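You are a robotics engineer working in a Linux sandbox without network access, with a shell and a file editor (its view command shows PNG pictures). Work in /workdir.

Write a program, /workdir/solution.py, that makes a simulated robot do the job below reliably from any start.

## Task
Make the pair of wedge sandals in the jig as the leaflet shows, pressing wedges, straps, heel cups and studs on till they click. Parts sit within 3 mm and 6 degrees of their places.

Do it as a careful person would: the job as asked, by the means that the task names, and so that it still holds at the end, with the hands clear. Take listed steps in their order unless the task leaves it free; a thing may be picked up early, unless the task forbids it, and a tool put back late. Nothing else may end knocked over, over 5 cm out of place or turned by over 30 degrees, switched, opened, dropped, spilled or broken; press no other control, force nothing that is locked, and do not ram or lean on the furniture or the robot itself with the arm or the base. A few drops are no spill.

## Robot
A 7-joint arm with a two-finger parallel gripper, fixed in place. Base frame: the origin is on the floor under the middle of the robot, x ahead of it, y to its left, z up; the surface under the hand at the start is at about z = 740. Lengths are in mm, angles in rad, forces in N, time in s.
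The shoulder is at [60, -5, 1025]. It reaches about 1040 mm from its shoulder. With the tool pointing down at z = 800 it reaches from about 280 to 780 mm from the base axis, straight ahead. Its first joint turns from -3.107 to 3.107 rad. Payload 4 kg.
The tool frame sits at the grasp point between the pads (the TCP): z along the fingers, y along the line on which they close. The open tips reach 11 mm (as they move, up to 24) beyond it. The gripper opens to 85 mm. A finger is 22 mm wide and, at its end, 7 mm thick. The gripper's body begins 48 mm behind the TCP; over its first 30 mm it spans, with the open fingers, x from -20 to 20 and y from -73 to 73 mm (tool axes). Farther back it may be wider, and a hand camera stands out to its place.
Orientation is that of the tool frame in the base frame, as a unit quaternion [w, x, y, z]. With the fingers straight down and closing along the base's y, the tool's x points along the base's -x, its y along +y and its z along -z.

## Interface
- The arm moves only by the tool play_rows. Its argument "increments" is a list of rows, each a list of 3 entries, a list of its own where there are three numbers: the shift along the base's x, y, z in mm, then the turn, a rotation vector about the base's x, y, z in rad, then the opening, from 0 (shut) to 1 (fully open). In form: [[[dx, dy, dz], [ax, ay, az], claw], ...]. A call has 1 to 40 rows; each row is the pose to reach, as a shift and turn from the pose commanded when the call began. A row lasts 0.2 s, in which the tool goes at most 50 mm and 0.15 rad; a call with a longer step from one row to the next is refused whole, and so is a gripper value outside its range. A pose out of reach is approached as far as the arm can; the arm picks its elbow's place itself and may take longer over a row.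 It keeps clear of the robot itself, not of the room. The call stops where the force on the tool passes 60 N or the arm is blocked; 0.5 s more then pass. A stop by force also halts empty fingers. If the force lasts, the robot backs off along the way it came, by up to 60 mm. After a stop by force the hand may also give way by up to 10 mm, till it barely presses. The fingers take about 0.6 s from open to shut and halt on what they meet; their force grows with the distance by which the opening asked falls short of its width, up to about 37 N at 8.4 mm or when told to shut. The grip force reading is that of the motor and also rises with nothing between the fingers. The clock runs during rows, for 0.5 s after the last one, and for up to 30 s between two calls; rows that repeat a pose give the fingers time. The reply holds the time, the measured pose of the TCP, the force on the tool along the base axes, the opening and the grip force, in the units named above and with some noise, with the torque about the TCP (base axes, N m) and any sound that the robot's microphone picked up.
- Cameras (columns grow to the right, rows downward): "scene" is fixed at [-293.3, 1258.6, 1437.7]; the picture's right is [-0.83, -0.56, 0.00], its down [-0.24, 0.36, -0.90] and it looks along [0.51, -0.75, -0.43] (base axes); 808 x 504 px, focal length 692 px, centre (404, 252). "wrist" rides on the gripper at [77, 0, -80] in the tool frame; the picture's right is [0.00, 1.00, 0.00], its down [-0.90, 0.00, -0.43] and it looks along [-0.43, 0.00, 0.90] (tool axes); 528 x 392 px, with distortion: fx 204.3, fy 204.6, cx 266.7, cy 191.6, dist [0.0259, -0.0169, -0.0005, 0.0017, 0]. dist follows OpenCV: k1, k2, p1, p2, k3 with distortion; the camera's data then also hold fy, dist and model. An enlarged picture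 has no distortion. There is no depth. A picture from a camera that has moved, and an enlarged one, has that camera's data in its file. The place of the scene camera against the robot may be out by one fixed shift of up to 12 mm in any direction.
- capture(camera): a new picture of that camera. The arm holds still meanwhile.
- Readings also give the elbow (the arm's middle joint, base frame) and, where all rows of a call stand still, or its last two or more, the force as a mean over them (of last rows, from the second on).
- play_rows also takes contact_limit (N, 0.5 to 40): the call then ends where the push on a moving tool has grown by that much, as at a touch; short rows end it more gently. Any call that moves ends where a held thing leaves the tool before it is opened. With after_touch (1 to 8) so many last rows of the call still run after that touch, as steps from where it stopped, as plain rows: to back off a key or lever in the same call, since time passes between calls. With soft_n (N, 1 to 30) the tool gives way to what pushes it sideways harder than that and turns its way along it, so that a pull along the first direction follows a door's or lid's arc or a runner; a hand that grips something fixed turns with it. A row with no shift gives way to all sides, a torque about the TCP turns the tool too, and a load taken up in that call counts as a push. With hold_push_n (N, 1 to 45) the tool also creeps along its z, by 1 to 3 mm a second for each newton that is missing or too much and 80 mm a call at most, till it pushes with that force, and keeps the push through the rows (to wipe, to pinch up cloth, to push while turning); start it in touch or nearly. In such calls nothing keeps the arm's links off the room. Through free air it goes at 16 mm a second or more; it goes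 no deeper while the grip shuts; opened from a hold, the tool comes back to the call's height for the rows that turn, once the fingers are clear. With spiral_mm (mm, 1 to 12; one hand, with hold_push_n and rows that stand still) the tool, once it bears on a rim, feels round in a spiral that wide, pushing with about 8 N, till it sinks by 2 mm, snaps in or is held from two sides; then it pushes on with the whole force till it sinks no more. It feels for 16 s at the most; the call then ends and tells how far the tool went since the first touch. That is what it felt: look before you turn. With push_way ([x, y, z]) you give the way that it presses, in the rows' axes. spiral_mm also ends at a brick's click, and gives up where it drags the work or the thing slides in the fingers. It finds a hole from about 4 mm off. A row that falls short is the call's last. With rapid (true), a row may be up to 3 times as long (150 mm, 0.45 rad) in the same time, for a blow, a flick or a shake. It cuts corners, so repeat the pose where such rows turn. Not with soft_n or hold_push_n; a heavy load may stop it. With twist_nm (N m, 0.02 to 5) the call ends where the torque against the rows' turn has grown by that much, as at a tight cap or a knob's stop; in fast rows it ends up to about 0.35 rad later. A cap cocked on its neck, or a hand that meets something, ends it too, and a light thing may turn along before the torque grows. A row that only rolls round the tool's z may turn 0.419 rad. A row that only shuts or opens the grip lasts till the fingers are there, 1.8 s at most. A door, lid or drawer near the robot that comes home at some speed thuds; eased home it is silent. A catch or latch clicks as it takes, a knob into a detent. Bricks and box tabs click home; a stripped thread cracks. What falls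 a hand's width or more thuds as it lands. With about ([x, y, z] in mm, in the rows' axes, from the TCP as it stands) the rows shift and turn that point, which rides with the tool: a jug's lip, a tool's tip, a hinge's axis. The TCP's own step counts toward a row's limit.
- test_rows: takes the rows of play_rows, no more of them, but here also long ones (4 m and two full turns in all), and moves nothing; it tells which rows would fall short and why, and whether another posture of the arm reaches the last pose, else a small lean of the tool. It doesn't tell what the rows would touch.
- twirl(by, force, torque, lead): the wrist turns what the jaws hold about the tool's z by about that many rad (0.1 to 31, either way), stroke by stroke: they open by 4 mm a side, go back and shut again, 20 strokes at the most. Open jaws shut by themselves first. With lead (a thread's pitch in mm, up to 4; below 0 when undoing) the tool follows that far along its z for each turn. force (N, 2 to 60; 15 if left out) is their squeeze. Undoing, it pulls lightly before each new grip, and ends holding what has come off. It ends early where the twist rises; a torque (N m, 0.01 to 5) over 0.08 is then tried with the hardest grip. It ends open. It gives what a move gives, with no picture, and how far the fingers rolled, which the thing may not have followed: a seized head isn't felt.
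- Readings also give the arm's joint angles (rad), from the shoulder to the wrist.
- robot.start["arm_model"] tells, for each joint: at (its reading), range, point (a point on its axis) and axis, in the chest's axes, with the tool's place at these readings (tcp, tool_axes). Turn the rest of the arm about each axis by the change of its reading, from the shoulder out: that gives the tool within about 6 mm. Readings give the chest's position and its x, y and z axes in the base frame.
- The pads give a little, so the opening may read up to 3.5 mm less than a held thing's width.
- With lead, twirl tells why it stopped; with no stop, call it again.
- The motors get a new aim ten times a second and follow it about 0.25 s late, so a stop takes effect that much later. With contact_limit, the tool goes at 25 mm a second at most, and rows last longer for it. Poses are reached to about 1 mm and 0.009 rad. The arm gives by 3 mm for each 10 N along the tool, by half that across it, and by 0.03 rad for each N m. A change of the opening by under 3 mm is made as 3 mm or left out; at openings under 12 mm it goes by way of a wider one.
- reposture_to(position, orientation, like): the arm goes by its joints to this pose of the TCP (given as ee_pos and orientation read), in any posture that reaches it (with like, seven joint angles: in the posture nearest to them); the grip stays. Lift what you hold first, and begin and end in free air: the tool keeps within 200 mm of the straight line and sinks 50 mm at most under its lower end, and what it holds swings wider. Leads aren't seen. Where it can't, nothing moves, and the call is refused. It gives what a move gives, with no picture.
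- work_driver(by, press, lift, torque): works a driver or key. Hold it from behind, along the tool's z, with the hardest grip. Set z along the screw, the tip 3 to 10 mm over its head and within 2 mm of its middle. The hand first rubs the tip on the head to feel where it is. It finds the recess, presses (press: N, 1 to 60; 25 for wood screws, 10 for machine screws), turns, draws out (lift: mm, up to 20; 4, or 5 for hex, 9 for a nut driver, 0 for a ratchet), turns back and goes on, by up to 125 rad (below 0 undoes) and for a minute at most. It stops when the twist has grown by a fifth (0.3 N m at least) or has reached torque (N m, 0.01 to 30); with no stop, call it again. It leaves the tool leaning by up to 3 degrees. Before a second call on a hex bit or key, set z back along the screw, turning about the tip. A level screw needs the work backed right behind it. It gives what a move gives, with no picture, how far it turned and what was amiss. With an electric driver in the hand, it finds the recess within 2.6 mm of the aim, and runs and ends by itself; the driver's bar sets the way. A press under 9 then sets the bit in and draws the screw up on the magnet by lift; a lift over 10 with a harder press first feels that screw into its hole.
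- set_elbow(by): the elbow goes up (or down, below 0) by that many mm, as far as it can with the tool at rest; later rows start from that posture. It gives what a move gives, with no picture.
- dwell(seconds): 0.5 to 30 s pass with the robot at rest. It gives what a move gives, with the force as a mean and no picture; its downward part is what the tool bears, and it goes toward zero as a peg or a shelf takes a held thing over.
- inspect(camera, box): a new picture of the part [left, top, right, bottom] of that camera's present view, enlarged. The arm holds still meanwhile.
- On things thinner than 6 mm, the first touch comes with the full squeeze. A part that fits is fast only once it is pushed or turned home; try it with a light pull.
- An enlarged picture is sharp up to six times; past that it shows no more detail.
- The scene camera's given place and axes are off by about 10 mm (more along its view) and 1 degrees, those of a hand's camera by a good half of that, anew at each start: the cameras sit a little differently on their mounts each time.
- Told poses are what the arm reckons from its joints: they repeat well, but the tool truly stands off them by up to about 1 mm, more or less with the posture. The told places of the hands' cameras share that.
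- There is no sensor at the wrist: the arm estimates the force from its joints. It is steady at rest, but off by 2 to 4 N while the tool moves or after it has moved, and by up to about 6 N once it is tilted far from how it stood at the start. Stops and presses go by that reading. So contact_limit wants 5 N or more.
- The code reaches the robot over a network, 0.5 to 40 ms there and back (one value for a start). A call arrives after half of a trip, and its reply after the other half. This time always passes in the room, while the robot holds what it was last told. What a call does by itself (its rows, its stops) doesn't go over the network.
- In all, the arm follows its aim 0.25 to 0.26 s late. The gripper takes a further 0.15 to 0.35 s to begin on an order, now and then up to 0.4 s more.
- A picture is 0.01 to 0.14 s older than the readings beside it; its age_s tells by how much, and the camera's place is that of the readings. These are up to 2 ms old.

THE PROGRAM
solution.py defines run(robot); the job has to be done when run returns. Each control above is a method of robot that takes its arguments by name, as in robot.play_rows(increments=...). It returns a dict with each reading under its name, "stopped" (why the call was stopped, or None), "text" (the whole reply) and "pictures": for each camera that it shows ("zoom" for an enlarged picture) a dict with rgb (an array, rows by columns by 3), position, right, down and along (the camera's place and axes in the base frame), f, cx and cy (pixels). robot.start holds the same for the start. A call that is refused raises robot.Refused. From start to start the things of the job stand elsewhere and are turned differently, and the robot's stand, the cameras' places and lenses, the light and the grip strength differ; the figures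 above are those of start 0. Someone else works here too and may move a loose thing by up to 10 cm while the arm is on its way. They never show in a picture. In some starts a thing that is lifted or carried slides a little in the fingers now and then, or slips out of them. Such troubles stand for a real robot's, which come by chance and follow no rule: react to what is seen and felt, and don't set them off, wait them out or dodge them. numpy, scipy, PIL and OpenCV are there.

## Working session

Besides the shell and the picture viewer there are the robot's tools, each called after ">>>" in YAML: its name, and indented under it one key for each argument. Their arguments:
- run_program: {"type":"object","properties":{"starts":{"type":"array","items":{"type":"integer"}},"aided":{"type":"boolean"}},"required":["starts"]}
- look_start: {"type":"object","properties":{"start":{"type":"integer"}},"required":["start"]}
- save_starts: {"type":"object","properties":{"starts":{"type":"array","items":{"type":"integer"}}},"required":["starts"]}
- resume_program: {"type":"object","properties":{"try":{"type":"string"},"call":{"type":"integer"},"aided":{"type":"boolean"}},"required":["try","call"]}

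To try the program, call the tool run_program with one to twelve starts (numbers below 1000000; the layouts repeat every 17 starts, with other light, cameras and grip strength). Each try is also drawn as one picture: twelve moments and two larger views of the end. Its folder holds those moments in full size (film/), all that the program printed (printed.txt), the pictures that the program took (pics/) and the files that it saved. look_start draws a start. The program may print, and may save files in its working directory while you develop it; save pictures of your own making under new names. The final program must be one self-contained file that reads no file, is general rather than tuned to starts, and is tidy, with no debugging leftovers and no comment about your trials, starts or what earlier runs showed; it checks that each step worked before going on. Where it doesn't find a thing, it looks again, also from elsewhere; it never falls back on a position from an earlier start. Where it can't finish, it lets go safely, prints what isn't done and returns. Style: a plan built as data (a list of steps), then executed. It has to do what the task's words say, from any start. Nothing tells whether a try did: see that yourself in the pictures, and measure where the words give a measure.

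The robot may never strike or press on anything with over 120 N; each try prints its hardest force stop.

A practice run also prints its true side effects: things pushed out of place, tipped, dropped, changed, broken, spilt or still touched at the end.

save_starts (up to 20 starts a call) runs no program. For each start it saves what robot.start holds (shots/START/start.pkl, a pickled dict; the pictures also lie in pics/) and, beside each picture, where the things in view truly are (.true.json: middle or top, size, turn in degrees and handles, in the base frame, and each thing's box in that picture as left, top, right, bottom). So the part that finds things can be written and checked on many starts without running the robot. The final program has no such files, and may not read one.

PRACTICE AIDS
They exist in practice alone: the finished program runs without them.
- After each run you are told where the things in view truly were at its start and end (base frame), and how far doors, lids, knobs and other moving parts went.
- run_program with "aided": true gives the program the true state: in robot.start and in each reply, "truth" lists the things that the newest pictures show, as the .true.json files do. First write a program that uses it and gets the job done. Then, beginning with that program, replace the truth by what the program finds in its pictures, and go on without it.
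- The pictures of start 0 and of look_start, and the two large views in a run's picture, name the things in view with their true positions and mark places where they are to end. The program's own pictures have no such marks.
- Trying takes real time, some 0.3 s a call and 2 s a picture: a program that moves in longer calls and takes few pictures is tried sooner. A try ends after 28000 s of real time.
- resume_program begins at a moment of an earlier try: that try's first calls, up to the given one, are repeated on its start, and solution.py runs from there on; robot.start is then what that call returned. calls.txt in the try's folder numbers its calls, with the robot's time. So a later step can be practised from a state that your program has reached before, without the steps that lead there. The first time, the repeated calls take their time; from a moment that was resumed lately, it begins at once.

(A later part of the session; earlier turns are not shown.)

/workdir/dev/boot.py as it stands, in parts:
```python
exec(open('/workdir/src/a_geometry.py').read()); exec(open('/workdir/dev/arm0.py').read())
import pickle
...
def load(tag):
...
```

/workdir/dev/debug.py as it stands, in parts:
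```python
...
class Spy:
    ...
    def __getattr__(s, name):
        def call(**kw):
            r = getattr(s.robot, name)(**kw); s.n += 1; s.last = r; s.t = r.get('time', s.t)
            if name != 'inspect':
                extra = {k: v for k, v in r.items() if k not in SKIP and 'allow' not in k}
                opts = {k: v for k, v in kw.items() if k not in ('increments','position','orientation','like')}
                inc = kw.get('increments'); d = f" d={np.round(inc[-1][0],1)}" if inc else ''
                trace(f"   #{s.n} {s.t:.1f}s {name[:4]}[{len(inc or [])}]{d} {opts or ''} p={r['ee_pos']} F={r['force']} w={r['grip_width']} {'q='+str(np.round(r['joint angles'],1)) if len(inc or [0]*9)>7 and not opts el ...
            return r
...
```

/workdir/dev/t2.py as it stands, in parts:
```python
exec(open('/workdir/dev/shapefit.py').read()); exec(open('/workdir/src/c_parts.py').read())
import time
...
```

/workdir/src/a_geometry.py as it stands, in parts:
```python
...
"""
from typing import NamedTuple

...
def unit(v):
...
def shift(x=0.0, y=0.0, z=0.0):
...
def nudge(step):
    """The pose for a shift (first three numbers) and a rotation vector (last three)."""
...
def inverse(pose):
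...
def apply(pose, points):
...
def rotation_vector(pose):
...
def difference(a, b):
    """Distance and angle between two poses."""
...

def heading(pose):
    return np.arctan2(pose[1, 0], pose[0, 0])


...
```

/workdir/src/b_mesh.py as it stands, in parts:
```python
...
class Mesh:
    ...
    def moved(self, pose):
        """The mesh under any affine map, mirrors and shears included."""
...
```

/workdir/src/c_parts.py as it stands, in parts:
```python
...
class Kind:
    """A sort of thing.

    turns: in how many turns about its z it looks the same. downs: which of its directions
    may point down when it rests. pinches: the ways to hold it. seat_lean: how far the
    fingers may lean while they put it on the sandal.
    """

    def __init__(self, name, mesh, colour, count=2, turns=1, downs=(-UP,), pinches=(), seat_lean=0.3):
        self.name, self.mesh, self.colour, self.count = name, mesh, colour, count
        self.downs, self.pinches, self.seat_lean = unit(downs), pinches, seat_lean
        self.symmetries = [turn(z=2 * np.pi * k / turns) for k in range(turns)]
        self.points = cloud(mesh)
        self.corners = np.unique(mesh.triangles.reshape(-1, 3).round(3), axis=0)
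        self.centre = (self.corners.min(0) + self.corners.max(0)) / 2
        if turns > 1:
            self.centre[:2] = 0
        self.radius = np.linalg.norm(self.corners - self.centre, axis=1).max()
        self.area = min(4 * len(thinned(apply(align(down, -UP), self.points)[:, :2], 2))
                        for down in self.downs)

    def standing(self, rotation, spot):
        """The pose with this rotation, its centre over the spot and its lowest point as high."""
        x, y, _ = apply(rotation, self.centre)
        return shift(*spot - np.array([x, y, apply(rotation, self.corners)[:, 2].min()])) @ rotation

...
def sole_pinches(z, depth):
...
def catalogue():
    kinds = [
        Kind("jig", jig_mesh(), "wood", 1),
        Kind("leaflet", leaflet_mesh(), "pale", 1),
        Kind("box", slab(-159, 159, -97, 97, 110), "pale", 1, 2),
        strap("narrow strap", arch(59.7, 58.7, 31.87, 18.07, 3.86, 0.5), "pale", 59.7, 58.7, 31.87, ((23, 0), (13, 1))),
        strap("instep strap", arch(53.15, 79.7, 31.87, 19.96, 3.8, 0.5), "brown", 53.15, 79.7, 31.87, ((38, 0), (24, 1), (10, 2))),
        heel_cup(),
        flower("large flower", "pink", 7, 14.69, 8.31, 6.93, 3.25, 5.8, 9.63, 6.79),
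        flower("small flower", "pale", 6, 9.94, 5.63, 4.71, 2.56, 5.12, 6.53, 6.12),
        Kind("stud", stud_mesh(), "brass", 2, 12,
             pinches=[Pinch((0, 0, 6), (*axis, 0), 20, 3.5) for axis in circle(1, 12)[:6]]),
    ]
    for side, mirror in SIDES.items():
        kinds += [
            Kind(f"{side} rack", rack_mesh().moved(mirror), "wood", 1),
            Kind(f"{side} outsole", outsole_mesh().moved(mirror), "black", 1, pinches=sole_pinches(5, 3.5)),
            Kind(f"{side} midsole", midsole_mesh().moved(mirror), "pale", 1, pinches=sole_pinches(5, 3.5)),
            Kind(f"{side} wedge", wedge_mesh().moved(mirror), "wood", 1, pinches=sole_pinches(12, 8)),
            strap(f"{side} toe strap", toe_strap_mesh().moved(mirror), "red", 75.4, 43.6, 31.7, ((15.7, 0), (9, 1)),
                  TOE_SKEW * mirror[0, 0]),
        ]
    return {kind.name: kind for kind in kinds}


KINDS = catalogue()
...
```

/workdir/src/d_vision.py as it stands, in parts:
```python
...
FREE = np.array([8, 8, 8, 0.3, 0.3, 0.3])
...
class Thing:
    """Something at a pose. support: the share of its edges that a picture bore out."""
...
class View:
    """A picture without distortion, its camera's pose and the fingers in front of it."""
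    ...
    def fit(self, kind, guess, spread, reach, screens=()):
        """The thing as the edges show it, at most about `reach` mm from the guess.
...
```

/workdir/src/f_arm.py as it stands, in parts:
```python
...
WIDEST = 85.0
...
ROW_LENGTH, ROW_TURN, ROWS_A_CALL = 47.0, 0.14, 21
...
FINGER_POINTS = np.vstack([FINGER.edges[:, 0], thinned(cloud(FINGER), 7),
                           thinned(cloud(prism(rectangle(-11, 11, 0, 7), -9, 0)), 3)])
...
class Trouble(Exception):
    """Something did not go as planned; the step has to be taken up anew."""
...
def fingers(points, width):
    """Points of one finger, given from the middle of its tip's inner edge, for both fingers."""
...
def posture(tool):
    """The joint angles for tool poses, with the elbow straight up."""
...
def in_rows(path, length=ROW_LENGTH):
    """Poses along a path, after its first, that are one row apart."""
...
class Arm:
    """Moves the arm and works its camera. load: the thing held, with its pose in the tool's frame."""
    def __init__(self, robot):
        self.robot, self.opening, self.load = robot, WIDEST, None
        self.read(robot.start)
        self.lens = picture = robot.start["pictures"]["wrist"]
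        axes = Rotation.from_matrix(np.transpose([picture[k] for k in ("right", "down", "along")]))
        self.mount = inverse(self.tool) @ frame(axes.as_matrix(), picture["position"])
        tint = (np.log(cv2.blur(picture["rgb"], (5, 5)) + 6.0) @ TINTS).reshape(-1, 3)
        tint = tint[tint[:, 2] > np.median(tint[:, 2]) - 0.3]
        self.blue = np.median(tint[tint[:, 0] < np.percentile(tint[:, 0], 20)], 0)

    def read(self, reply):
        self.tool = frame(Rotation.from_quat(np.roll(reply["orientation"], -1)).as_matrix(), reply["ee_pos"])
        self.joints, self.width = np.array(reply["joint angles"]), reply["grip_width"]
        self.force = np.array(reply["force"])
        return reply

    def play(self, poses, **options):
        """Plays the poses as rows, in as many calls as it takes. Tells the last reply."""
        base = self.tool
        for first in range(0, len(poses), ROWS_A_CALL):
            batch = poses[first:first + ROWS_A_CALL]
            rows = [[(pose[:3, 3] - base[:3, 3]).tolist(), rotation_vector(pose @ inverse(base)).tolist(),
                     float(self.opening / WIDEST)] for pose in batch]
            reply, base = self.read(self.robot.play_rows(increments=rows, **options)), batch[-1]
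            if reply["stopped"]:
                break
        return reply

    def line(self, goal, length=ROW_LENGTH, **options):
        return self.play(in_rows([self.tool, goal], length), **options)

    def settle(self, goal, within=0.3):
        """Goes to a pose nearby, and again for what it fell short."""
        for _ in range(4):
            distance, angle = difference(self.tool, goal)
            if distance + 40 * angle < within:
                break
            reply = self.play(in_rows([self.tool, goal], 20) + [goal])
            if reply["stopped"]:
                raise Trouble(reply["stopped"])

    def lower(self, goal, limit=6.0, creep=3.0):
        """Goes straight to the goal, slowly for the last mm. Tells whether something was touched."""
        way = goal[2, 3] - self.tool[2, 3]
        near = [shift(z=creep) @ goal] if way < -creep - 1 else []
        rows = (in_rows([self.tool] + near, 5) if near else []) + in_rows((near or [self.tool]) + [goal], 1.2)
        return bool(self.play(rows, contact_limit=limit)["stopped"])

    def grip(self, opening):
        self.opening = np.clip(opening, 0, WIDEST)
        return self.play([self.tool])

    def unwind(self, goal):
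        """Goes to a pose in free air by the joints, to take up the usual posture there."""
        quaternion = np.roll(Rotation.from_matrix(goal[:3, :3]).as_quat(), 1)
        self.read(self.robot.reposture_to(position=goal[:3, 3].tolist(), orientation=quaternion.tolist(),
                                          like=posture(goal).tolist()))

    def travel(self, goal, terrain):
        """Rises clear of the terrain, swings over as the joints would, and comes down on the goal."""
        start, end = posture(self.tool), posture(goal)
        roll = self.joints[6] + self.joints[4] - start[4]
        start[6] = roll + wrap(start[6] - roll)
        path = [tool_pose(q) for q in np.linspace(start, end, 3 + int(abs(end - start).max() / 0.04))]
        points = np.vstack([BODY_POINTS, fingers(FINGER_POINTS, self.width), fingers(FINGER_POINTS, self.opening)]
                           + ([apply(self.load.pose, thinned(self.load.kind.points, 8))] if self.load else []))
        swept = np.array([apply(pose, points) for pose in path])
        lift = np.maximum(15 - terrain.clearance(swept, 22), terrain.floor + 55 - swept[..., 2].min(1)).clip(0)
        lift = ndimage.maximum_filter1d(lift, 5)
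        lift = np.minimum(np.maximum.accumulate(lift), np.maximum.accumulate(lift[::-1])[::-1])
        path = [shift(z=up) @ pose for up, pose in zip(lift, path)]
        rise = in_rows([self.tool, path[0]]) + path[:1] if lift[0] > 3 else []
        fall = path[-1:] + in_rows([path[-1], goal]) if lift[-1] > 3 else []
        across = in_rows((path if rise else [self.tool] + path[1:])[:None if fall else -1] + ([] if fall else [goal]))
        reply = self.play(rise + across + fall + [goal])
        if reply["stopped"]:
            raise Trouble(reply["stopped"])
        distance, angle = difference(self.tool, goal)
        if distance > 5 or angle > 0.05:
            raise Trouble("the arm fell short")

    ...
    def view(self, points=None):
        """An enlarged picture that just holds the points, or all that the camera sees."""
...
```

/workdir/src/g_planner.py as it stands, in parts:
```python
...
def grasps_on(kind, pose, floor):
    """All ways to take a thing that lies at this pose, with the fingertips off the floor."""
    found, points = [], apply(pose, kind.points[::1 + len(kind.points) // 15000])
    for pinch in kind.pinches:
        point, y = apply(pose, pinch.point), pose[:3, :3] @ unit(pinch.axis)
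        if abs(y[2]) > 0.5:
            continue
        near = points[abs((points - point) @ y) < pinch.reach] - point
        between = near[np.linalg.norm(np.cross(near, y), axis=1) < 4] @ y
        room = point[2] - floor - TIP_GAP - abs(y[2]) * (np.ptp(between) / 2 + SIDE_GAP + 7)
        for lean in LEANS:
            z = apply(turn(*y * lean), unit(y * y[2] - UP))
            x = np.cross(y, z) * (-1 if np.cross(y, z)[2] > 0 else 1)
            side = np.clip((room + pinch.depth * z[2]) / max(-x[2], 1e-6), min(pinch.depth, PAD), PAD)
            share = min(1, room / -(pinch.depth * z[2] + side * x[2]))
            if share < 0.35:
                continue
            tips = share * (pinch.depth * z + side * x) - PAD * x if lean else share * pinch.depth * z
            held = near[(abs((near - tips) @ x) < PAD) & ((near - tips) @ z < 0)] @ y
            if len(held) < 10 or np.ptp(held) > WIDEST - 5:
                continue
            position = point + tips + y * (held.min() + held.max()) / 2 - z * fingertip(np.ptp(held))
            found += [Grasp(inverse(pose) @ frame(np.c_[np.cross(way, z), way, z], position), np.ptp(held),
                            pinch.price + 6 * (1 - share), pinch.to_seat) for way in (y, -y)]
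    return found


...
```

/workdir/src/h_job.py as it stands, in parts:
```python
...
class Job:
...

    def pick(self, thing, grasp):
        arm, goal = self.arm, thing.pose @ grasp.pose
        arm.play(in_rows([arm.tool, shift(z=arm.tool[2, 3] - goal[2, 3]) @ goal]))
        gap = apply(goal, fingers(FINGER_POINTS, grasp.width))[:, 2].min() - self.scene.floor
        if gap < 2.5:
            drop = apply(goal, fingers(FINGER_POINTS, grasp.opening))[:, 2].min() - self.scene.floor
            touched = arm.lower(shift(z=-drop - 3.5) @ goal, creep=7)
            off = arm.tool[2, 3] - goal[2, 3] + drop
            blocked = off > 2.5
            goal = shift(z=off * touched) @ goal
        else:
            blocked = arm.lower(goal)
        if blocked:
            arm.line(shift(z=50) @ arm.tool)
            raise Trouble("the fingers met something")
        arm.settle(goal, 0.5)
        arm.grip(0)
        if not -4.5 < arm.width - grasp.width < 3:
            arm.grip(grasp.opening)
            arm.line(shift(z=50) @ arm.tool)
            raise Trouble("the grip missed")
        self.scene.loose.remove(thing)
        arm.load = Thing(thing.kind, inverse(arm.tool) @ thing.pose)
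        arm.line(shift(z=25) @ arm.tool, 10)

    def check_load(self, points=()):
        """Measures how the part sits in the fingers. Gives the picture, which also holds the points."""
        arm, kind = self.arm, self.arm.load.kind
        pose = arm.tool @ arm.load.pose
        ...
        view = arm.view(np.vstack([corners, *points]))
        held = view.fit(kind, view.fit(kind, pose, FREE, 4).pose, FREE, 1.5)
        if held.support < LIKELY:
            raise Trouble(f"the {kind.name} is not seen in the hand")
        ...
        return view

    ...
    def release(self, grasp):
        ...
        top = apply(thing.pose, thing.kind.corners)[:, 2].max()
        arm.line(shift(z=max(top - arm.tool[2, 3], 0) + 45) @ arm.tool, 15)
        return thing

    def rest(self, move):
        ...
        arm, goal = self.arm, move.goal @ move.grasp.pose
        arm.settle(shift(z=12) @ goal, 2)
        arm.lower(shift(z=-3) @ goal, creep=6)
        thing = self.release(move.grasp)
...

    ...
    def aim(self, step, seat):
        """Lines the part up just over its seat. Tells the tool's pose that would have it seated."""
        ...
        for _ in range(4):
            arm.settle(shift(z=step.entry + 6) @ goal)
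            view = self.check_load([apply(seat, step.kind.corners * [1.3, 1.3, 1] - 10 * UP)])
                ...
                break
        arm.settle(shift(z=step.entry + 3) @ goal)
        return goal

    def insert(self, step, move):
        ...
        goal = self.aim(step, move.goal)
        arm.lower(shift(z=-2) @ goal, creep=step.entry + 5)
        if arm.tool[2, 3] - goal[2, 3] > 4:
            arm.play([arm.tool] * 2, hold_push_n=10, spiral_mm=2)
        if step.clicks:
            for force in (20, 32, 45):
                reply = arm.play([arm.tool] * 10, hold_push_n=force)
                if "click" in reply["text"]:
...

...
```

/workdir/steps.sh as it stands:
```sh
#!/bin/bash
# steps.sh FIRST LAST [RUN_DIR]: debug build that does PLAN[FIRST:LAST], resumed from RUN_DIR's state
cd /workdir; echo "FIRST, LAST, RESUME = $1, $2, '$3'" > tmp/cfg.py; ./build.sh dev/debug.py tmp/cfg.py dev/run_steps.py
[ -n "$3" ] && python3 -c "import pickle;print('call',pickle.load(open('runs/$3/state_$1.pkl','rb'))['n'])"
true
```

```bash
cd /workdir; grep -v view runs/014_start0/trace.txt | cut -c1-200; python3 dev/show.py 014 0 2 3 4 5 6
```

```text
   #32 86.7s play[1] d=[0. 0. 0.]  p=[421.2, 239.8, 761.2] F=[0.5, 0.8, -1.8] w=56.0   {'mean force': [0.57, 0.72, -1.76]}
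grip 0.0
   #34 88.0s play[1] d=[0. 0. 0.]  p=[421.3, 239.6, 761.6] F=[0.8, -0.2, -0.3] w=52.4   {'mean force': [0.64, 0.18, -0.77]}
grip 0.5
   #36 89.2s play[1] d=[0. 0. 0.]  p=[421.2, 239.5, 761.5] F=[0.9, -0.4, 1.7] w=49.2   {'mean force': [0.98, -0.41, 1.18]}
grip 2.9
   #38 90.4s play[1] d=[0. 0. 0.]  p=[421.3, 239.9, 761.7] F=[0.7, -0.5, 1.4] w=45.2   {'mean force': [0.82, -0.47, 1.65]}
grip 3.1
   #40 92.2s play[1] d=[0. 0. 0.]  p=[421.7, 240.5, 762.5] F=[-0.3, 1.8, 1.2] w=41.2   {'mean force': [-0.11, -0.22, 1.9]}
grip 4.9
   #42 94.5s play[1] d=[0. 0. 0.]  p=[421.8, 239.7, 763.9] F=[-0.3, -0.7, 4.0] w=29.2   {'mean force': [-0.54, 0.02, 4.93]}
grip 36.0
   #44 95.7s play[3] d=[ 0.  0. 25.]  p=[421.1, 239.9, 786.1] F=[0.7, 0.5, -2.0] w=29.2   
time: 94.5
ee_pos: [421.8, 239.7, 763.9]
orientation: [-0.003, 1.0, 0.027, 0.003]
force: [-0.3, -0.7, 4.0]
mean force: [-0.54, 0.02, 4.93]
moment: [0.19, -0.52, -0.03]
grip_width: 29.2
grip_force: 36.0
joint angles: [0.819, 0.724, 0.349, 1.916, -0.442, 0.569, -0.122]
elbow: [256.0, 201.1, 1338.1]
joints allow a turn about the tool's z of: [3.491, -4.538]
chest position: [-0.2, -0.2, 1024.8]
chest axes: [[1.0, 0.0, 0.0001], [0.0, 1.0, 0.0001], [-0.0001, -0.0001, 1.0]]
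```

View /workdir/tmp/a.png

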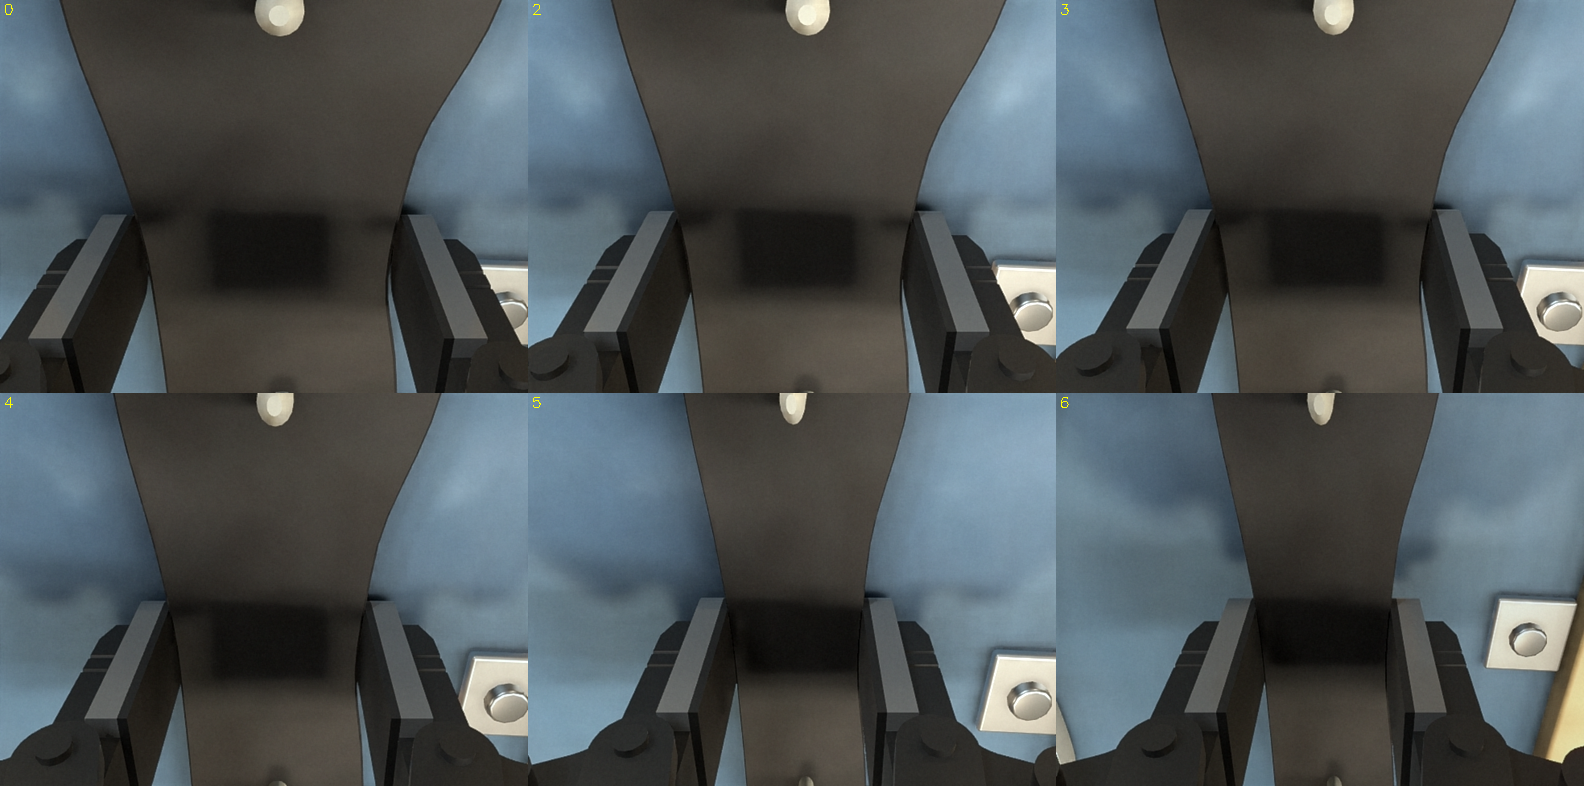

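```bash
cd /workdir; cat > dev/t10.py <<'E'
exec(open('/workdir/dev/lib.py').read()); import copy
L=pickle.load(open('/workdir/runs/014_start0/log.pkl','rb')); L0=pickle.load(open('/workdir/runs/013_start0/log.pkl','rb'))
p0=[p for n,p,s in L0[16]['fits'] if n=='left outsole'][0]; k=KINDS['left outsole']
for i in (0,2,3,4,5):
    e=L[i]; v=View(e['pic'],e['tool']@e['mount'],e['fingers'].astype(float),e['blue']); R=[]
    for w in np.arange(e['width']-4,e['width']+5,.5):
        g=inverse(p0)@e['tool']; k2=copy.copy(k); k2.mesh=k.mesh.moved(g@np.diag([1,w/54.1,1,1])@inverse(g))
        t=v.fit(k2,p0,np.array([3,3,.5,.01,.01,.05]),2); R.append((t.support,w,inverse(p0)@t.pose))
    s,w,d=max(R,key=lambda r:r[0]); print(e['width'],w,round(s,2),d[:3,3],np.degrees(rotation_vector(d)),np.round([r[0] for r in R],1))
E
python3 dev/t10.py
```

```text
56.0 54.0 0.83 [ 0.14  0.03 -0.38] [ 0.33 -0.03 -0.  ] [0.7 0.7 0.8 0.8 0.8 0.8 0.6 0.5 0.2 0.2 0.1 0.1 0.1 0.1 0.1 0.1 0.1 0.1]
49.2 48.2 0.79 [ 0.26  0.1  -0.03] [ 0.16  0.08 -0.14] [0.2 0.3 0.7 0.7 0.7 0.8 0.8 0.8 0.7 0.6 0.3 0.3 0.1 0.1 0.1 0.1 0.1 0.1]
45.2 44.2 0.8 [-0.12  0.26  0.08] [ 0.19  0.12 -0.11] [0.2 0.3 0.7 0.7 0.6 0.8 0.8 0.8 0.6 0.6 0.5 0.2 0.2 0.2 0.1 0.1 0.1 0.1]
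41.2 40.7 0.79 [-0.51  0.57 -0.14] [ 0.15  0.   -0.3 ] [0.2 0.3 0.3 0.4 0.7 0.7 0.8 0.8 0.6 0.6 0.5 0.5 0.5 0.4 0.2 0.2 0.2 0.2]
29.2 29.2 0.75 [-0.16  0.68 -0.45] [-0.03 -0.27  0.73] [0.1 0.1 0.2 0.2 0.4 0.6 0.7 0.7 0.7 0.7 0.3 0.3 0.3 0.1 0.1 0.1 0.2 0.2 0.1]
```

```bash
cd /workdir; python3 - <<'E'
p='/workdir/src/a_geometry.py'; s=open(p).read()
s=s.replace("from typing import NamedTuple","from copy import copy\nfrom typing import NamedTuple")
open(p,'w').write(s)
p='/workdir/src/c_parts.py'; s=open(p).read()
s=s.replace('''    def standing(self, rotation, spot):''','''    def squeezed(self, tool, share):
        """Its shape when a tool at this pose in its frame has pressed it to a share of its width."""
        kind = copy(self)
        kind.mesh = self.mesh.moved(tool @ np.diag([1, share, 1, 1]) @ inverse(tool))
        return kind

    def standing(self, rotation, spot):''')
open(p,'w').write(s)
p='/workdir/src/f_arm.py'; s=open(p).read()
s=s.replace('''        self.force = np.array(reply["force"])
''','''        self.force, self.squeeze = np.array(reply["force"]), reply["grip_force"]
''')
s=s.replace("self.robot, self.opening, self.load = robot, WIDEST, None","self.robot, self.opening, self.load, self.share = robot, WIDEST, None, 1.0")
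open(p,'w').write(s)
p='/workdir/src/h_job.py'; s=open(p).read()
s=s.replace("if gap < 2.5:","if gap < 1.2:")
s=s.replace('''        arm.grip(0)
        if not -4.5 < arm.width - grasp.width < 3:
''','''        arm.grip(grasp.width - 5)
        soft = arm.squeeze < 10 and arm.width < grasp.width - 3.5
        arm.grip(0.75 * grasp.width if soft else 0)
        arm.share = (arm.width - 0.7) / grasp.width if soft else 1.0
        if not (arm.squeeze > 2 if soft else -4.5 < arm.width - grasp.width < 3):
''')
s=s.replace('''        held = view.fit(kind, view.fit(kind, pose, FREE, 4).pose, FREE, 1.5)
''','''        shape = kind.squeezed(inverse(arm.load.pose), arm.share)
        held = view.fit(shape, view.fit(shape, pose, FREE, 4).pose, FREE, 1.5)
''')
open(p,'w').write(s)
p='/workdir/dev/debug.py'; s=open(p).read()
s=s.replace("w={r['grip_width']} ","w={r['grip_width']}/{r['grip_force']:.0f} ").replace("{r['stopped'] or ''} {extra or ''}","{(r['stopped'] or '')[:60]} {extra or ''}").replace("and 'allow' not in k}","and 'allow' not in k and not k.startswith('stopped') and k != 'mean force'}")
open(p,'w').write(s)
E
./steps.sh 0 7 013_start0
```

```text
1576 solution.py
call 31
```

>>> resume_program:
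  try: "013_start0"
  call: 31

```text
start 0: the program ran to its end; ended at 166 s after 69 calls; force stops 0; side effects: none; picture: runs/015_start0/film.png
truly, at the start (base frame, mm): left outsole middle [442.0, 235.0, 752.0], turned -87.0 degrees; left midsole middle [435.0, 347.0, 744.0], turned -90.0 degrees; large flower middle [543.0, 509.0, 743.0], turned 34.0 degrees; small flower middle [720.0, 226.0, 743.0], turned -126.0 degrees; right outsole middle [436.0, -130.0, 752.0], turned 104.0 degrees; right midsole middle [450.0, -259.0, 744.0], turned -90.0 degrees; large flower middle [713.0, -3.0, 743.0], turned -88.0 degrees; small flower middle [708.0, 84.0, 743.0], turned 117.0 degrees; left cork wedge middle [404.0, 539.0, 758.0], turned -3.0 degrees; left toe strap middle [735.0, 395.0, 751.0], turned 86.0 degrees; narrow strap middle [833.0, 304.0, 749.0], turned 48.0 degrees; instep strap middle [643.0, 205.0, 754.0], turned 47.0 degrees; heel cup middle [612.0, 141.0, 761.0], turned -38.0 degrees; flower stud middle [691.0, 305.0, 746.0], turned -173.0 degrees; right cork wedge middle [457.0, -438.0, 758.0], turned -151.0 degrees; right toe strap middle [629.0, -414.0, 755.0], turned 78.0 degrees
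truly, at the end (base frame, mm): left outsole middle [458.0, 108.0, 762.0], turned -90.0 degrees; left midsole middle [435.0, 348.0, 744.0], turned -90.0 degrees; large flower middle [543.0, 509.0, 743.0], turned 34.0 degrees; small flower middle [720.0, 226.0, 743.0], turned -126.0 degrees; right outsole middle [459.0, -8.0, 765.0], turned -90.0 degrees; right midsole middle [450.0, -259.0, 744.0], turned -90.0 degrees; small flower middle [708.0, 84.0, 743.0], turned 117.0 degrees; left cork wedge middle [404.0, 539.0, 758.0], turned -3.0 degrees; left toe strap middle [735.0, 395.0, 751.0], turned 86.0 degrees; narrow strap middle [833.0, 304.0, 749.0], turned 48.0 degrees; instep strap middle [643.0, 205.0, 754.0], turned 47.0 degrees; heel cup middle [612.0, 141.0, 761.0], turned -38.0 degrees; flower stud middle [691.0, 305.0, 746.0], turned -173.0 degrees; right cork wedge middle [457.0, -438.0, 758.0], turned -151.0 degrees; right toe strap middle [629.0, -414.0, 755.0], turned 78.0 degrees; narrow strap middle [631.0, 5.0, 749.0], turned -54.0 degrees
 g
    r = f(self, *a, **k)
  File "solution.py", line 1471, in do
    self.pick(thing, grasp)
    ~~~~~~~~~^^^^^^^^^^^^^^
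  File "solution.py", line 1521, in g
    r = f(self, *a, **k)
  File "solution.py", line 1371, in pick
    raise Trouble("the grip missed")
<run_path>.Trouble: the grip missed
```

```bash
cd /workdir; sed -n '1,/Traceback/p' runs/015_start0/trace.txt | grep -v " view " | cut -c1-190
```

```text
STEP 0 left outsole call=31 t=0 cpu=1
   #32 73.9s play[19] d=[-234.   651.2 -183.7]  p=[421.4, 240.0, 860.1] F=[0.8, -2.0, -0.4] w=64.0/0 q=[ 0.9  0.5  0.5  1.8 -0.3  0.8 -0.2]  
  PICK left outsole     c=[442.2 235.4 752.1] yaw=-87.1 tilt=0.0 sup=0.94 seen=0.95 w=54.1 lean=0 goal=[421.92 239.55 760.89]
   #34 75.5s play[1] d=[ 0.5 -0.5  0. ]  p=[422.4, 239.4, 859.6] F=[0.6, -2.1, -0.3] w=64.0/0   
   #35 80.3s play[21] d=[ -0.5   0.1 -99.8] {'contact_limit': 6.0} p=[421.6, 239.1, 760.1] F=[0.7, -0.5, -1.4] w=64.0/0   
   #36 82.0s play[5] d=[ 0.   0.  -5.8] {'contact_limit': 6.0} p=[421.6, 239.6, 757.8] F=[0.2, -1.3, -0.9] w=64.4/0  stopped in row 5: the force on the tool changed by as much a 
   #37 83.0s play[2] d=[ 0.3 -0.1  3.4]  p=[421.5, 239.7, 760.9] F=[0.5, -1.1, -2.4] w=64.0/0   
   #38 83.9s play[2] d=[ 0.4 -0.2  0.3]  p=[422.3, 238.7, 760.9] F=[-0.1, -0.1, -1.9] w=64.0/0   
   #39 84.8s play[2] d=[-0.4  0.8  0.3]  p=[421.8, 239.9, 761.9] F=[1.5, 0.2, -1.0] w=64.0/0   
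   #40 85.8s play[2] d=[ 0.1 -0.4 -0.7]  p=[421.9, 239.6, 760.9] F=[1.1, 0.5, -2.2] w=64.4/0   
   #41 87.1s play[1] d=[0. 0. 0.]  p=[422.2, 239.4, 762.0] F=[0.8, 0.2, -0.2] w=50.0/2   
   #42 89.0s play[1] d=[0. 0. 0.]  p=[422.3, 240.2, 762.2] F=[0.0, 1.4, 1.3] w=42.0/5   
   #43 90.1s play[3] d=[ 0.  0. 25.]  p=[421.5, 239.7, 785.8] F=[1.3, -0.4, -5.1] w=42.0/4   
   #44 92.4s play[8] d=[  16.9 -126.2   12.3]  p=[438.5, 113.3, 798.3] F=[-1.2, -1.1, -2.4] w=42.0/5 q=[ 0.6  0.6  0.4  2.  -0.4  0.6  0.1]  
      load sup=0.81 moved [-0.16 -0.34  0.46] [-0.1 -0.2  0. ]
   #46 93.4s play[2] d=[ -0.   -0.2 -11.8]  p=[438.8, 113.3, 786.2] F=[0.8, -0.8, -2.8] w=42.0/5   
   #47 94.3s play[2] d=[-0.3 -0.2  0.3]  p=[438.9, 113.5, 786.5] F=[0.8, -0.7, -2.7] w=42.0/5   
   #48 95.3s play[2] d=[-0.4 -0.4 -0. ]  p=[438.1, 112.4, 786.6] F=[-0.4, -0.5, -2.2] w=42.0/4   
   #49 96.2s play[2] d=[ 0.4  0.7 -0.1]  p=[439.1, 112.9, 786.1] F=[0.4, -0.4, -3.1] w=42.0/5   
      load sup=0.82 moved [-0.03 -0.15  0.08] [0.1 0.1 0. ]
      base [ 0.03  0.1  -0.86] [ 0.2   0.08 -0.06]
   #51 97.3s play[2] d=[-0.5  0.1 -3.4]  p=[438.1, 112.8, 782.8] F=[0.3, 1.4, -2.4] w=42.0/4   
   #52 98.2s play[2] d=[ 0.5  0.2 -0.1]  p=[439.0, 113.5, 783.5] F=[-0.5, 0.1, -2.1] w=42.0/4   
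   #53 99.2s play[2] d=[-0.4 -0.5 -0.8]  p=[438.6, 113.2, 782.5] F=[-0.4, -0.8, -1.9] w=42.0/4   
   #54 100.1s play[2] d=[-0.  -0.2  0.2]  p=[438.4, 113.0, 782.5] F=[-0.2, -1.3, -1.9] w=42.0/4   
  AIMED goal=[438.55 112.98 772.45] off [-0.15  0.02 10.05] [-0.28 -0.05  0.04]
   #55 102.8s play[11] d=[  0.2  -0.  -12. ] {'contact_limit': 6.0} p=[438.3, 112.9, 772.2] F=[-1.1, 0.1, 1.0] w=42.0/4   
   #56 104.0s play[1] d=[0. 0. 0.]  p=[438.6, 112.7, 770.1] F=[0.1, 0.1, -0.9] w=64.8/0   
   #57 105.3s play[4] d=[ 0.   0.  48.9]  p=[438.2, 113.3, 819.4] F=[0.1, -0.3, -2.0] w=64.8/0   
      base [-0.14 -0.19 -0.5 ] [ 0.12  0.04 -0.03]
  VERIFY [-0.02  0.17 -0.24] [-0.12  0.04  0.04] sup=0.88
STEP 1 right outsole call=58 t=105 cpu=3
   #59 110.6s play[21] d=[  16.6 -234.    41.2]  p=[455.3, -121.6, 860.3] F=[0.5, -0.8, -2.6] w=64.8/0 q=[ 0.4  0.8  1.2  1.9 -0.8  1.1 -1.8]  
   #60 111.3s play[1] d=[0. 0. 0.]  p=[455.3, -121.1, 860.3] F=[0.4, -0.8, -2.6] w=64.8/0   
  PICK right outsole    c=[ 436.8 -129.6  752.1] yaw=103.9 tilt=0.0 sup=0.95 seen=0.95 w=54.1 lean=0 goal=[ 455.   -119.84  760.93]
   #62 112.9s play[1] d=[-0.3  1.3  0. ]  p=[454.9, -119.8, 861.2] F=[-0.3, -0.5, -2.2] w=64.8/0   
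   #63 117.6s play[21] d=[   0.1   -0.  -100.2] {'contact_limit': 6.0} p=[454.8, -120.1, 760.4] F=[-0.6, -0.1, -1.4] w=64.8/0   
   #64 119.4s play[6] d=[ 0.  0. -7.] {'contact_limit': 6.0} p=[455.1, -120.1, 757.7] F=[-2.2, 0.4, -0.9] w=64.8/0  stopped in row 6: the force on the tool changed by as much a 
   #65 120.4s play[2] d=[-0.1  0.3  3.4]  p=[454.5, -119.5, 761.0] F=[-1.1, -0.7, -1.8] w=64.8/0   
   #66 121.3s play[2] d=[ 0.5 -0.3  0.1]  p=[455.1, -120.1, 760.9] F=[0.2, -1.1, -2.0] w=64.8/0   
   #67 122.3s play[2] d=[-0.1  0.3  0.2]  p=[455.7, -119.7, 761.7] F=[0.0, -1.3, -3.7] w=64.8/0   
   #68 123.2s play[2] d=[-0.7 -0.1 -0.6]  p=[454.0, -119.2, 760.7] F=[-0.2, -1.5, -2.9] w=64.8/0   
   #69 125.1s play[1] d=[0. 0. 0.]  p=[454.2, -119.7, 760.9] F=[0.0, -0.5, -0.8] w=50.0/2   
   #70 126.1s play[1] d=[0. 0. 0.]  p=[454.7, -120.3, 762.2] F=[-0.9, -0.7, 0.5] w=41.6/6   
   #71 127.2s play[3] d=[ 0.  0. 25.]  p=[454.4, -119.3, 785.7] F=[0.4, 0.5, -2.9] w=41.6/4   
   #72 132.1s play[21] d=[-13.2  97.2  31.9]  p=[441.3, -21.7, 817.5] F=[-0.4, -0.1, -1.0] w=41.6/5 q=[ 0.3  0.6  0.5  2.1 -0.4  0.6  0.2]  
   #73 133.6s play[5] d=[ -2.8   9.6 -19.5]  p=[438.3, -12.8, 797.9] F=[1.2, -1.3, -2.1] w=41.6/4   
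      load sup=0.79 moved [-0.01 -0.15  0.4 ] [ 0.  -0.3 -0. ]
   #75 134.7s play[2] d=[  0.    0.2 -11.5]  p=[438.6, -13.0, 785.9] F=[0.2, -1.4, -1.1] w=41.6/5   
   #76 135.6s play[2] d=[-0.3  0.4  0.5]  p=[438.0, -12.0, 786.6] F=[0.3, -1.6, -1.6] w=41.6/4   
   #77 136.5s play[2] d=[ 0.3 -0.6 -0.2]  p=[438.7, -12.7, 786.5] F=[-0.1, -1.4, -1.4] w=41.6/4   
   #78 137.5s play[2] d=[-0.4  0.1 -0.1]  p=[438.7, -12.7, 786.5] F=[-0.1, -1.5, -1.4] w=41.6/5   
      load sup=0.79 moved [ 0.05 -0.06  0.1 ] [-0.   0.1  0. ]
      base [-0.17  0.56 -0.2 ] [ 0.17 -0.18  0.12]
   #80 138.5s play[2] d=[ 0.1  0.2 -3.3]  p=[438.7, -12.7, 782.9] F=[0.9, -1.4, -0.4] w=41.6/5   
   #81 139.4s play[2] d=[0.1 0.2 0.3]  p=[438.4, -12.3, 783.4] F=[1.5, 0.1, 0.0] w=41.6/4   
   #82 140.4s play[2] d=[ 0.4 -0.2 -0.2]  p=[438.2, -12.3, 783.0] F=[1.3, -1.7, 0.0] w=41.6/5   
   #83 141.3s play[2] d=[ 0.6 -0.2  0.2]  p=[439.7, -12.7, 783.9] F=[-0.4, -0.9, -1.5] w=41.6/5   
  AIMED goal=[438.78 -12.52 773.04] off [ 0.92 -0.18 10.86] [-0.13  0.06 -0.12]
   #84 144.3s play[11] d=[ -0.9   0.2 -12.9] {'contact_limit': 6.0} p=[438.9, -12.5, 774.3] F=[0.3, 0.7, -1.5] w=41.6/4  stopped in row 11: the force on the tool changed by as much  
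   #85 145.5s play[1] d=[0. 0. 0.]  p=[438.9, -12.5, 774.3] F=[0.7, 0.5, -1.7] w=64.4/0   
   #86 146.8s play[4] d=[ 0.   0.  46.9]  p=[438.7, -12.0, 821.2] F=[0.7, -0.3, -0.9] w=64.4/0   
      base [ 0.14  0.16 -0.23] [ 0.18 -0.14  0.04]
  VERIFY [-0.48  0.63  1.92] [ 0.91  0.65 -0.02] sup=0.88
STEP 2 left midsole call=87 t=147 cpu=4
   #88 149.8s play[10] d=[-24.  364.3  38.1]  p=[414.4, 351.9, 858.7] F=[-0.3, -0.4, -2.7] w=64.4/0 q=[ 1.1  0.7  0.4  1.6 -0.3  0.9 -0.5]  
  PICK left midsole     c=[434.4 347.1 744. ] yaw=-89.6 tilt=0.0 sup=0.92 seen=0.94 w=54.1 lean=0 goal=[414.28 352.12 760.89]
   #90 151.3s play[1] d=[-0.1  0.2  0. ]  p=[414.8, 351.7, 859.1] F=[-0.4, -0.5, -2.6] w=64.4/0   
   #91 156.1s play[21] d=[ -0.5   0.4 -99.3] {'contact_limit': 6.0} p=[414.3, 352.3, 760.1] F=[0.1, -1.0, 0.9] w=64.4/0   
   #92 157.8s play[5] d=[ 0.   0.  -5.8] {'contact_limit': 6.0} p=[414.5, 352.8, 757.9] F=[0.2, -1.5, 2.1] w=64.4/0  stopped in row 5: the force on the tool changed by as much a 
   #93 158.7s play[2] d=[-0.2 -0.7  3.4]  p=[414.3, 351.2, 761.2] F=[1.1, -0.6, 0.3] w=64.4/0   
   #94 159.7s play[2] d=[-0.   0.9  0.1]  p=[413.6, 351.8, 760.9] F=[-0.1, -0.6, 0.1] w=64.4/0   
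   #95 160.6s play[2] d=[0.7 0.3 0.4]  p=[414.8, 352.9, 761.3] F=[-0.2, -1.0, -1.0] w=64.4/0   
   #96 161.5s play[2] d=[-0.5 -0.8 -0. ]  p=[413.9, 352.3, 761.4] F=[0.4, -0.7, -1.8] w=64.4/0   
   #97 162.7s play[1] d=[0. 0. 0.]  p=[414.3, 352.1, 762.1] F=[1.1, -1.3, 0.0] w=50.8/4   
   #98 164.3s play[1] d=[0. 0. 0.]  p=[414.5, 352.5, 763.3] F=[1.0, -1.9, 1.6] w=46.0/33   
   #99 165.5s play[1] d=[0. 0. 0.]  p=[413.9, 352.1, 761.3] F=[0.2, -0.4, -0.8] w=64.4/0   
   #100 166.4s play[2] d=[ 0.  0. 50.]  p=[414.4, 352.4, 812.5] F=[0.3, 0.5, -1.1] w=64.4/0   
Traceback (most recent call last):
```

```bash
cd /workdir; python3 - <<'E'
p='/workdir/src/f_arm.py'; s=open(p).read()
s=s.replace('''        self.read(robot.start)
''','''        self.read(robot.start)
        self.aim = self.tool
''')
a=s.index("    def play(self"); b=s.index("    def unwind(self")
s=s[:a]+'''    def play(self, poses, **options):
        """Plays the poses as rows, in as many calls as it takes. Tells the last reply.

        Rows count from the pose last commanded; `aim` keeps track of that.
        """
        for first in range(0, len(poses), ROWS_A_CALL):
            batch = poses[first:first + ROWS_A_CALL]
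            rows = [[(pose[:3, 3] - self.aim[:3, 3]).tolist(), rotation_vector(pose @ inverse(self.aim)).tolist(),
                     float(self.opening / WIDEST)] for pose in batch]
            reply = self.read(self.robot.play_rows(increments=rows, **options))
            self.aim = batch[-1].copy()
            if reply["stopped"] or "hold_push_n" in options:
                self.aim[2, 3] = self.tool[2, 3]
            distance, angle = difference(self.aim, self.tool)
            self.aim = between(self.aim, self.tool, 0.2 if distance < 2 and angle < 0.015 else 1)
            if reply["stopped"]:
                break
        return reply

    def move(self, poses):
        stopped = self.play(poses)["stopped"]
        if stopped:
            raise Trouble(stopped)

    def line(self, goal, length=ROW_LENGTH):
        self.move(in_rows([self.aim, goal], length) + [goal])

    def lower(self, goal, creep):
        """Goes down to the goal, slowly for the last mm, till it touches. Tells whether it did."""
        near = [shift(z=creep) @ goal] if self.aim[2, 3] > goal[2, 3] + creep + 1 else []
        rows = (in_rows([self.aim] + near, 5) if near else []) + in_rows((near or [self.aim]) + [goal], 1.2)
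        return bool(self.play(rows, contact_limit=6)["stopped"])

    def grip(self, opening):
        self.opening = np.clip(opening, 0, WIDEST)
        return self.play([self.aim])

'''+s[b:]
s=s.replace('''like=posture(goal).tolist()))
''','''like=posture(goal).tolist()))
        self.aim = self.tool
''')
s=s.replace("rise = in_rows([self.tool, path[0]])","rise = in_rows([self.aim, path[0]])").replace("(path if rise else [self.tool] + path[1:])","(path if rise else [self.aim] + path[1:])")
s=s.replace('''        reply = self.play(rise + across + fall + [goal])
        if reply["stopped"]:
            raise Trouble(reply["stopped"])
''','''        self.move(rise + across + fall + [goal])
''')
open(p,'w').write(s)
p='/workdir/src/a_geometry.py'; s=open(p).read()
s=s.replace('''def heading(pose):''','''def between(a, b, share):
    step = inverse(a) @ b
    return a @ nudge(share * np.r_[step[:3, 3], rotation_vector(step)])


def heading(pose):''')
open(p,'w').write(s)
p='/workdir/src/g_planner.py'; s=open(p).read()
s=s.replace("between = near[","across = near[").replace("np.ptp(between)","np.ptp(across)")
open(p,'w').write(s)

p='/workdir/src/c_parts.py'; s=open(p).read()
s=s.replace("pinches=(), seat_lean=0.3):","pinches=(), seat_lean=0.3, give=0.0):").replace("self.downs, self.pinches, self.seat_lean = unit(downs), pinches, seat_lean","self.downs, self.pinches, self.seat_lean, self.give = unit(downs), pinches, seat_lean, give")
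s=s.replace("while they put it on the sandal.","while they put it on the sandal. give: by what share of its width a soft\n    thing is squeezed.")
s=s.replace('"black", 1, pinches=sole_pinches(5, 3.5))','"black", 1, pinches=sole_pinches(5, 3), give=0.32)').replace('"pale", 1, pinches=sole_pinches(5, 3.5))','"pale", 1, pinches=sole_pinches(5, 3.2), give=0.12)')
open(p,'w').write(s)

p='/workdir/src/h_job.py'; s=open(p).read()
a=s.index("    def pick(self"); b=s.index("    def check_load(self")
s=s[:a]+'''    def pick(self, thing, grasp):
        arm, kind, goal = self.arm, thing.kind, thing.pose @ grasp.pose
        shut, opened = [apply(goal, fingers(FINGER_POINTS, width))[:, 2].min() - self.scene.floor
                        for width in (grasp.width, grasp.opening)]
        arm.line(shift(z=apply(thing.pose, kind.corners)[:, 2].max() - self.scene.floor + 12) @ goal, 20)
        if shut < 1.2:
            touched = arm.lower(shift(z=-opened - 4) @ goal, 7)
            off = arm.tool[2, 3] - goal[2, 3] + opened
            blocked, goal = off > 2.5, shift(z=off * touched) @ goal
        else:
            blocked = arm.lower(goal, 1)
        if blocked:
            arm.line(shift(z=50) @ arm.aim)
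            raise Trouble("the fingers met something")
        if shut < 1.2:
            arm.line(goal)
        arm.grip((1 - kind.give) * grasp.width if kind.give else 0)
        arm.share = (arm.width - 0.7) / grasp.width if kind.give else 1.0
        if not (arm.squeeze > 2 if kind.give else -4.5 < arm.width - grasp.width < 3):
            arm.grip(grasp.opening)
            arm.line(shift(z=50) @ arm.aim)
            raise Trouble("the grip missed")
        self.scene.loose.remove(thing)
        arm.load = Thing(kind, inverse(arm.tool) @ thing.pose)
        arm.line(shift(z=25) @ arm.aim, 10)

'''+s[b:]
s=s.replace("arm.line(shift(z=max(top - arm.tool[2, 3], 0) + 45) @ arm.tool, 15)","arm.line(shift(z=max(top - arm.tool[2, 3], 0) + 45) @ arm.aim, 15)")
s=s.replace('''        arm.settle(shift(z=12) @ goal, 2)
        arm.lower(shift(z=-3) @ goal, creep=6)''','''        arm.line(shift(z=12) @ goal, 20)
        arm.lower(shift(z=-4) @ goal, 7)''')
s=s.replace("arm.settle(shift(z=step.entry + 6) @ goal)","arm.line(shift(z=step.entry + 6) @ goal, 10)").replace("arm.settle(shift(z=step.entry + 3) @ goal)","arm.line(shift(z=step.entry + 3) @ goal, 1.5)")
s=s.replace('''        arm.lower(shift(z=-2) @ goal, creep=step.entry + 5)
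        if arm.tool[2, 3] - goal[2, 3] > 4:
            arm.play([arm.tool] * 2, hold_push_n=10, spiral_mm=2)''','''        arm.lower(shift(z=-3) @ goal, step.entry + 6)
        if arm.tool[2, 3] - goal[2, 3] > (4 if step.clicks else 1):
            arm.play([arm.aim] * 2, hold_push_n=12, spiral_mm=2)''').replace("arm.play([arm.tool] * 10, hold_push_n=force)","arm.play([arm.aim] * 10, hold_push_n=force)")
open(p,'w').write(s)
E
cat > dev/x2.py <<'E'
_seen = set(); _pick = Job.pick; _grip = Arm.grip
def pick(self, thing, grasp):
    name = thing.kind.name.replace('left ', '').replace('right ', '')
    def grip(a, opening):
        if opening < grasp.width and name not in _seen and name != 'outsole':
            _seen.add(name)
            for d in (1, 3, 5):
                if grasp.width - d > max(opening, 12): _grip(a, grasp.width - d)
        return _grip(a, opening)
    Arm.grip = grip
    try: _pick(self, thing, grasp)
    finally: Arm.grip = _grip
Job.pick = pick
E
sed -i 's#dev/debug.py tmp/cfg.py#dev/debug.py $X tmp/cfg.py#' steps.sh; X=dev/x2.py ./steps.sh 1 7 015_start0
```

```text
1595 solution.py
call 58
```

>>> resume_program:
  try: "015_start0"
  call: 58

```text
start 0: the program ran to its end; ended at 301 s after 98 calls; force stops 0; side effects: sandal toe l is still touched; picture: runs/016_start0/film.png
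truly, at the start (base frame, mm): left outsole middle [442.0, 235.0, 752.0], turned -87.0 degrees; left midsole middle [435.0, 347.0, 744.0], turned -90.0 degrees; large flower middle [543.0, 509.0, 743.0], turned 34.0 degrees; small flower middle [720.0, 226.0, 743.0], turned -126.0 degrees; right outsole middle [436.0, -130.0, 752.0], turned 104.0 degrees; right midsole middle [450.0, -259.0, 744.0], turned -90.0 degrees; large flower middle [713.0, -3.0, 743.0], turned -88.0 degrees; small flower middle [708.0, 84.0, 743.0], turned 117.0 degrees; left cork wedge middle [404.0, 539.0, 758.0], turned -3.0 degrees; left toe strap middle [735.0, 395.0, 751.0], turned 86.0 degrees; narrow strap middle [833.0, 304.0, 749.0], turned 48.0 degrees; instep strap middle [643.0, 205.0, 754.0], turned 47.0 degrees; heel cup middle [612.0, 141.0, 761.0], turned -38.0 degrees; flower stud middle [691.0, 305.0, 746.0], turned -173.0 degrees; right cork wedge middle [457.0, -438.0, 758.0], turned -151.0 degrees; right toe strap middle [629.0, -414.0, 755.0], turned 78.0 degrees
truly, at the end (base frame, mm): left outsole middle [459.0, 109.0, 762.0], turned -90.0 degrees; left midsole middle [459.0, 109.0, 762.0], turned -90.0 degrees; large flower middle [543.0, 509.0, 743.0], turned 34.0 degrees; small flower middle [720.0, 226.0, 743.0], turned -126.0 degrees; right outsole middle [459.0, -7.0, 762.0], turned -90.0 degrees; right midsole middle [459.0, -7.0, 762.0], turned -90.0 degrees; large flower middle [713.0, -3.0, 743.0], turned -88.0 degrees; small flower middle [708.0, 84.0, 743.0], turned 117.0 degrees; left cork wedge middle [459.0, 109.0, 786.0], turned -90.0 degrees; left toe strap middle [741.0, 392.0, 777.0], turned 77.0 degrees; narrow strap middle [833.0,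 304.0, 749.0], turned 48.0 degrees; instep strap middle [643.0, 205.0, 754.0], turned 47.0 degrees; heel cup middle [612.0, 141.0, 761.0], turned -38.0 degrees; flower stud middle [691.0, 305.0, 746.0], turned -173.0 degrees; right cork wedge middle [459.0, -7.0, 786.0], turned -90.0 degrees; right toe strap middle [629.0, -414.0, 755.0], turned 78.0 degrees
^^^^^^
  File "solution.py", line 1526, in g
    r = f(self, *a, **k)
  File "solution.py", line 1477, in do
    move = self.carry(step, route, grasp)
  File "solution.py", line 1400, in carry
    raise Trouble("there is nowhere to put the part")
<run_path>.Trouble: there is nowhere to put the part
```

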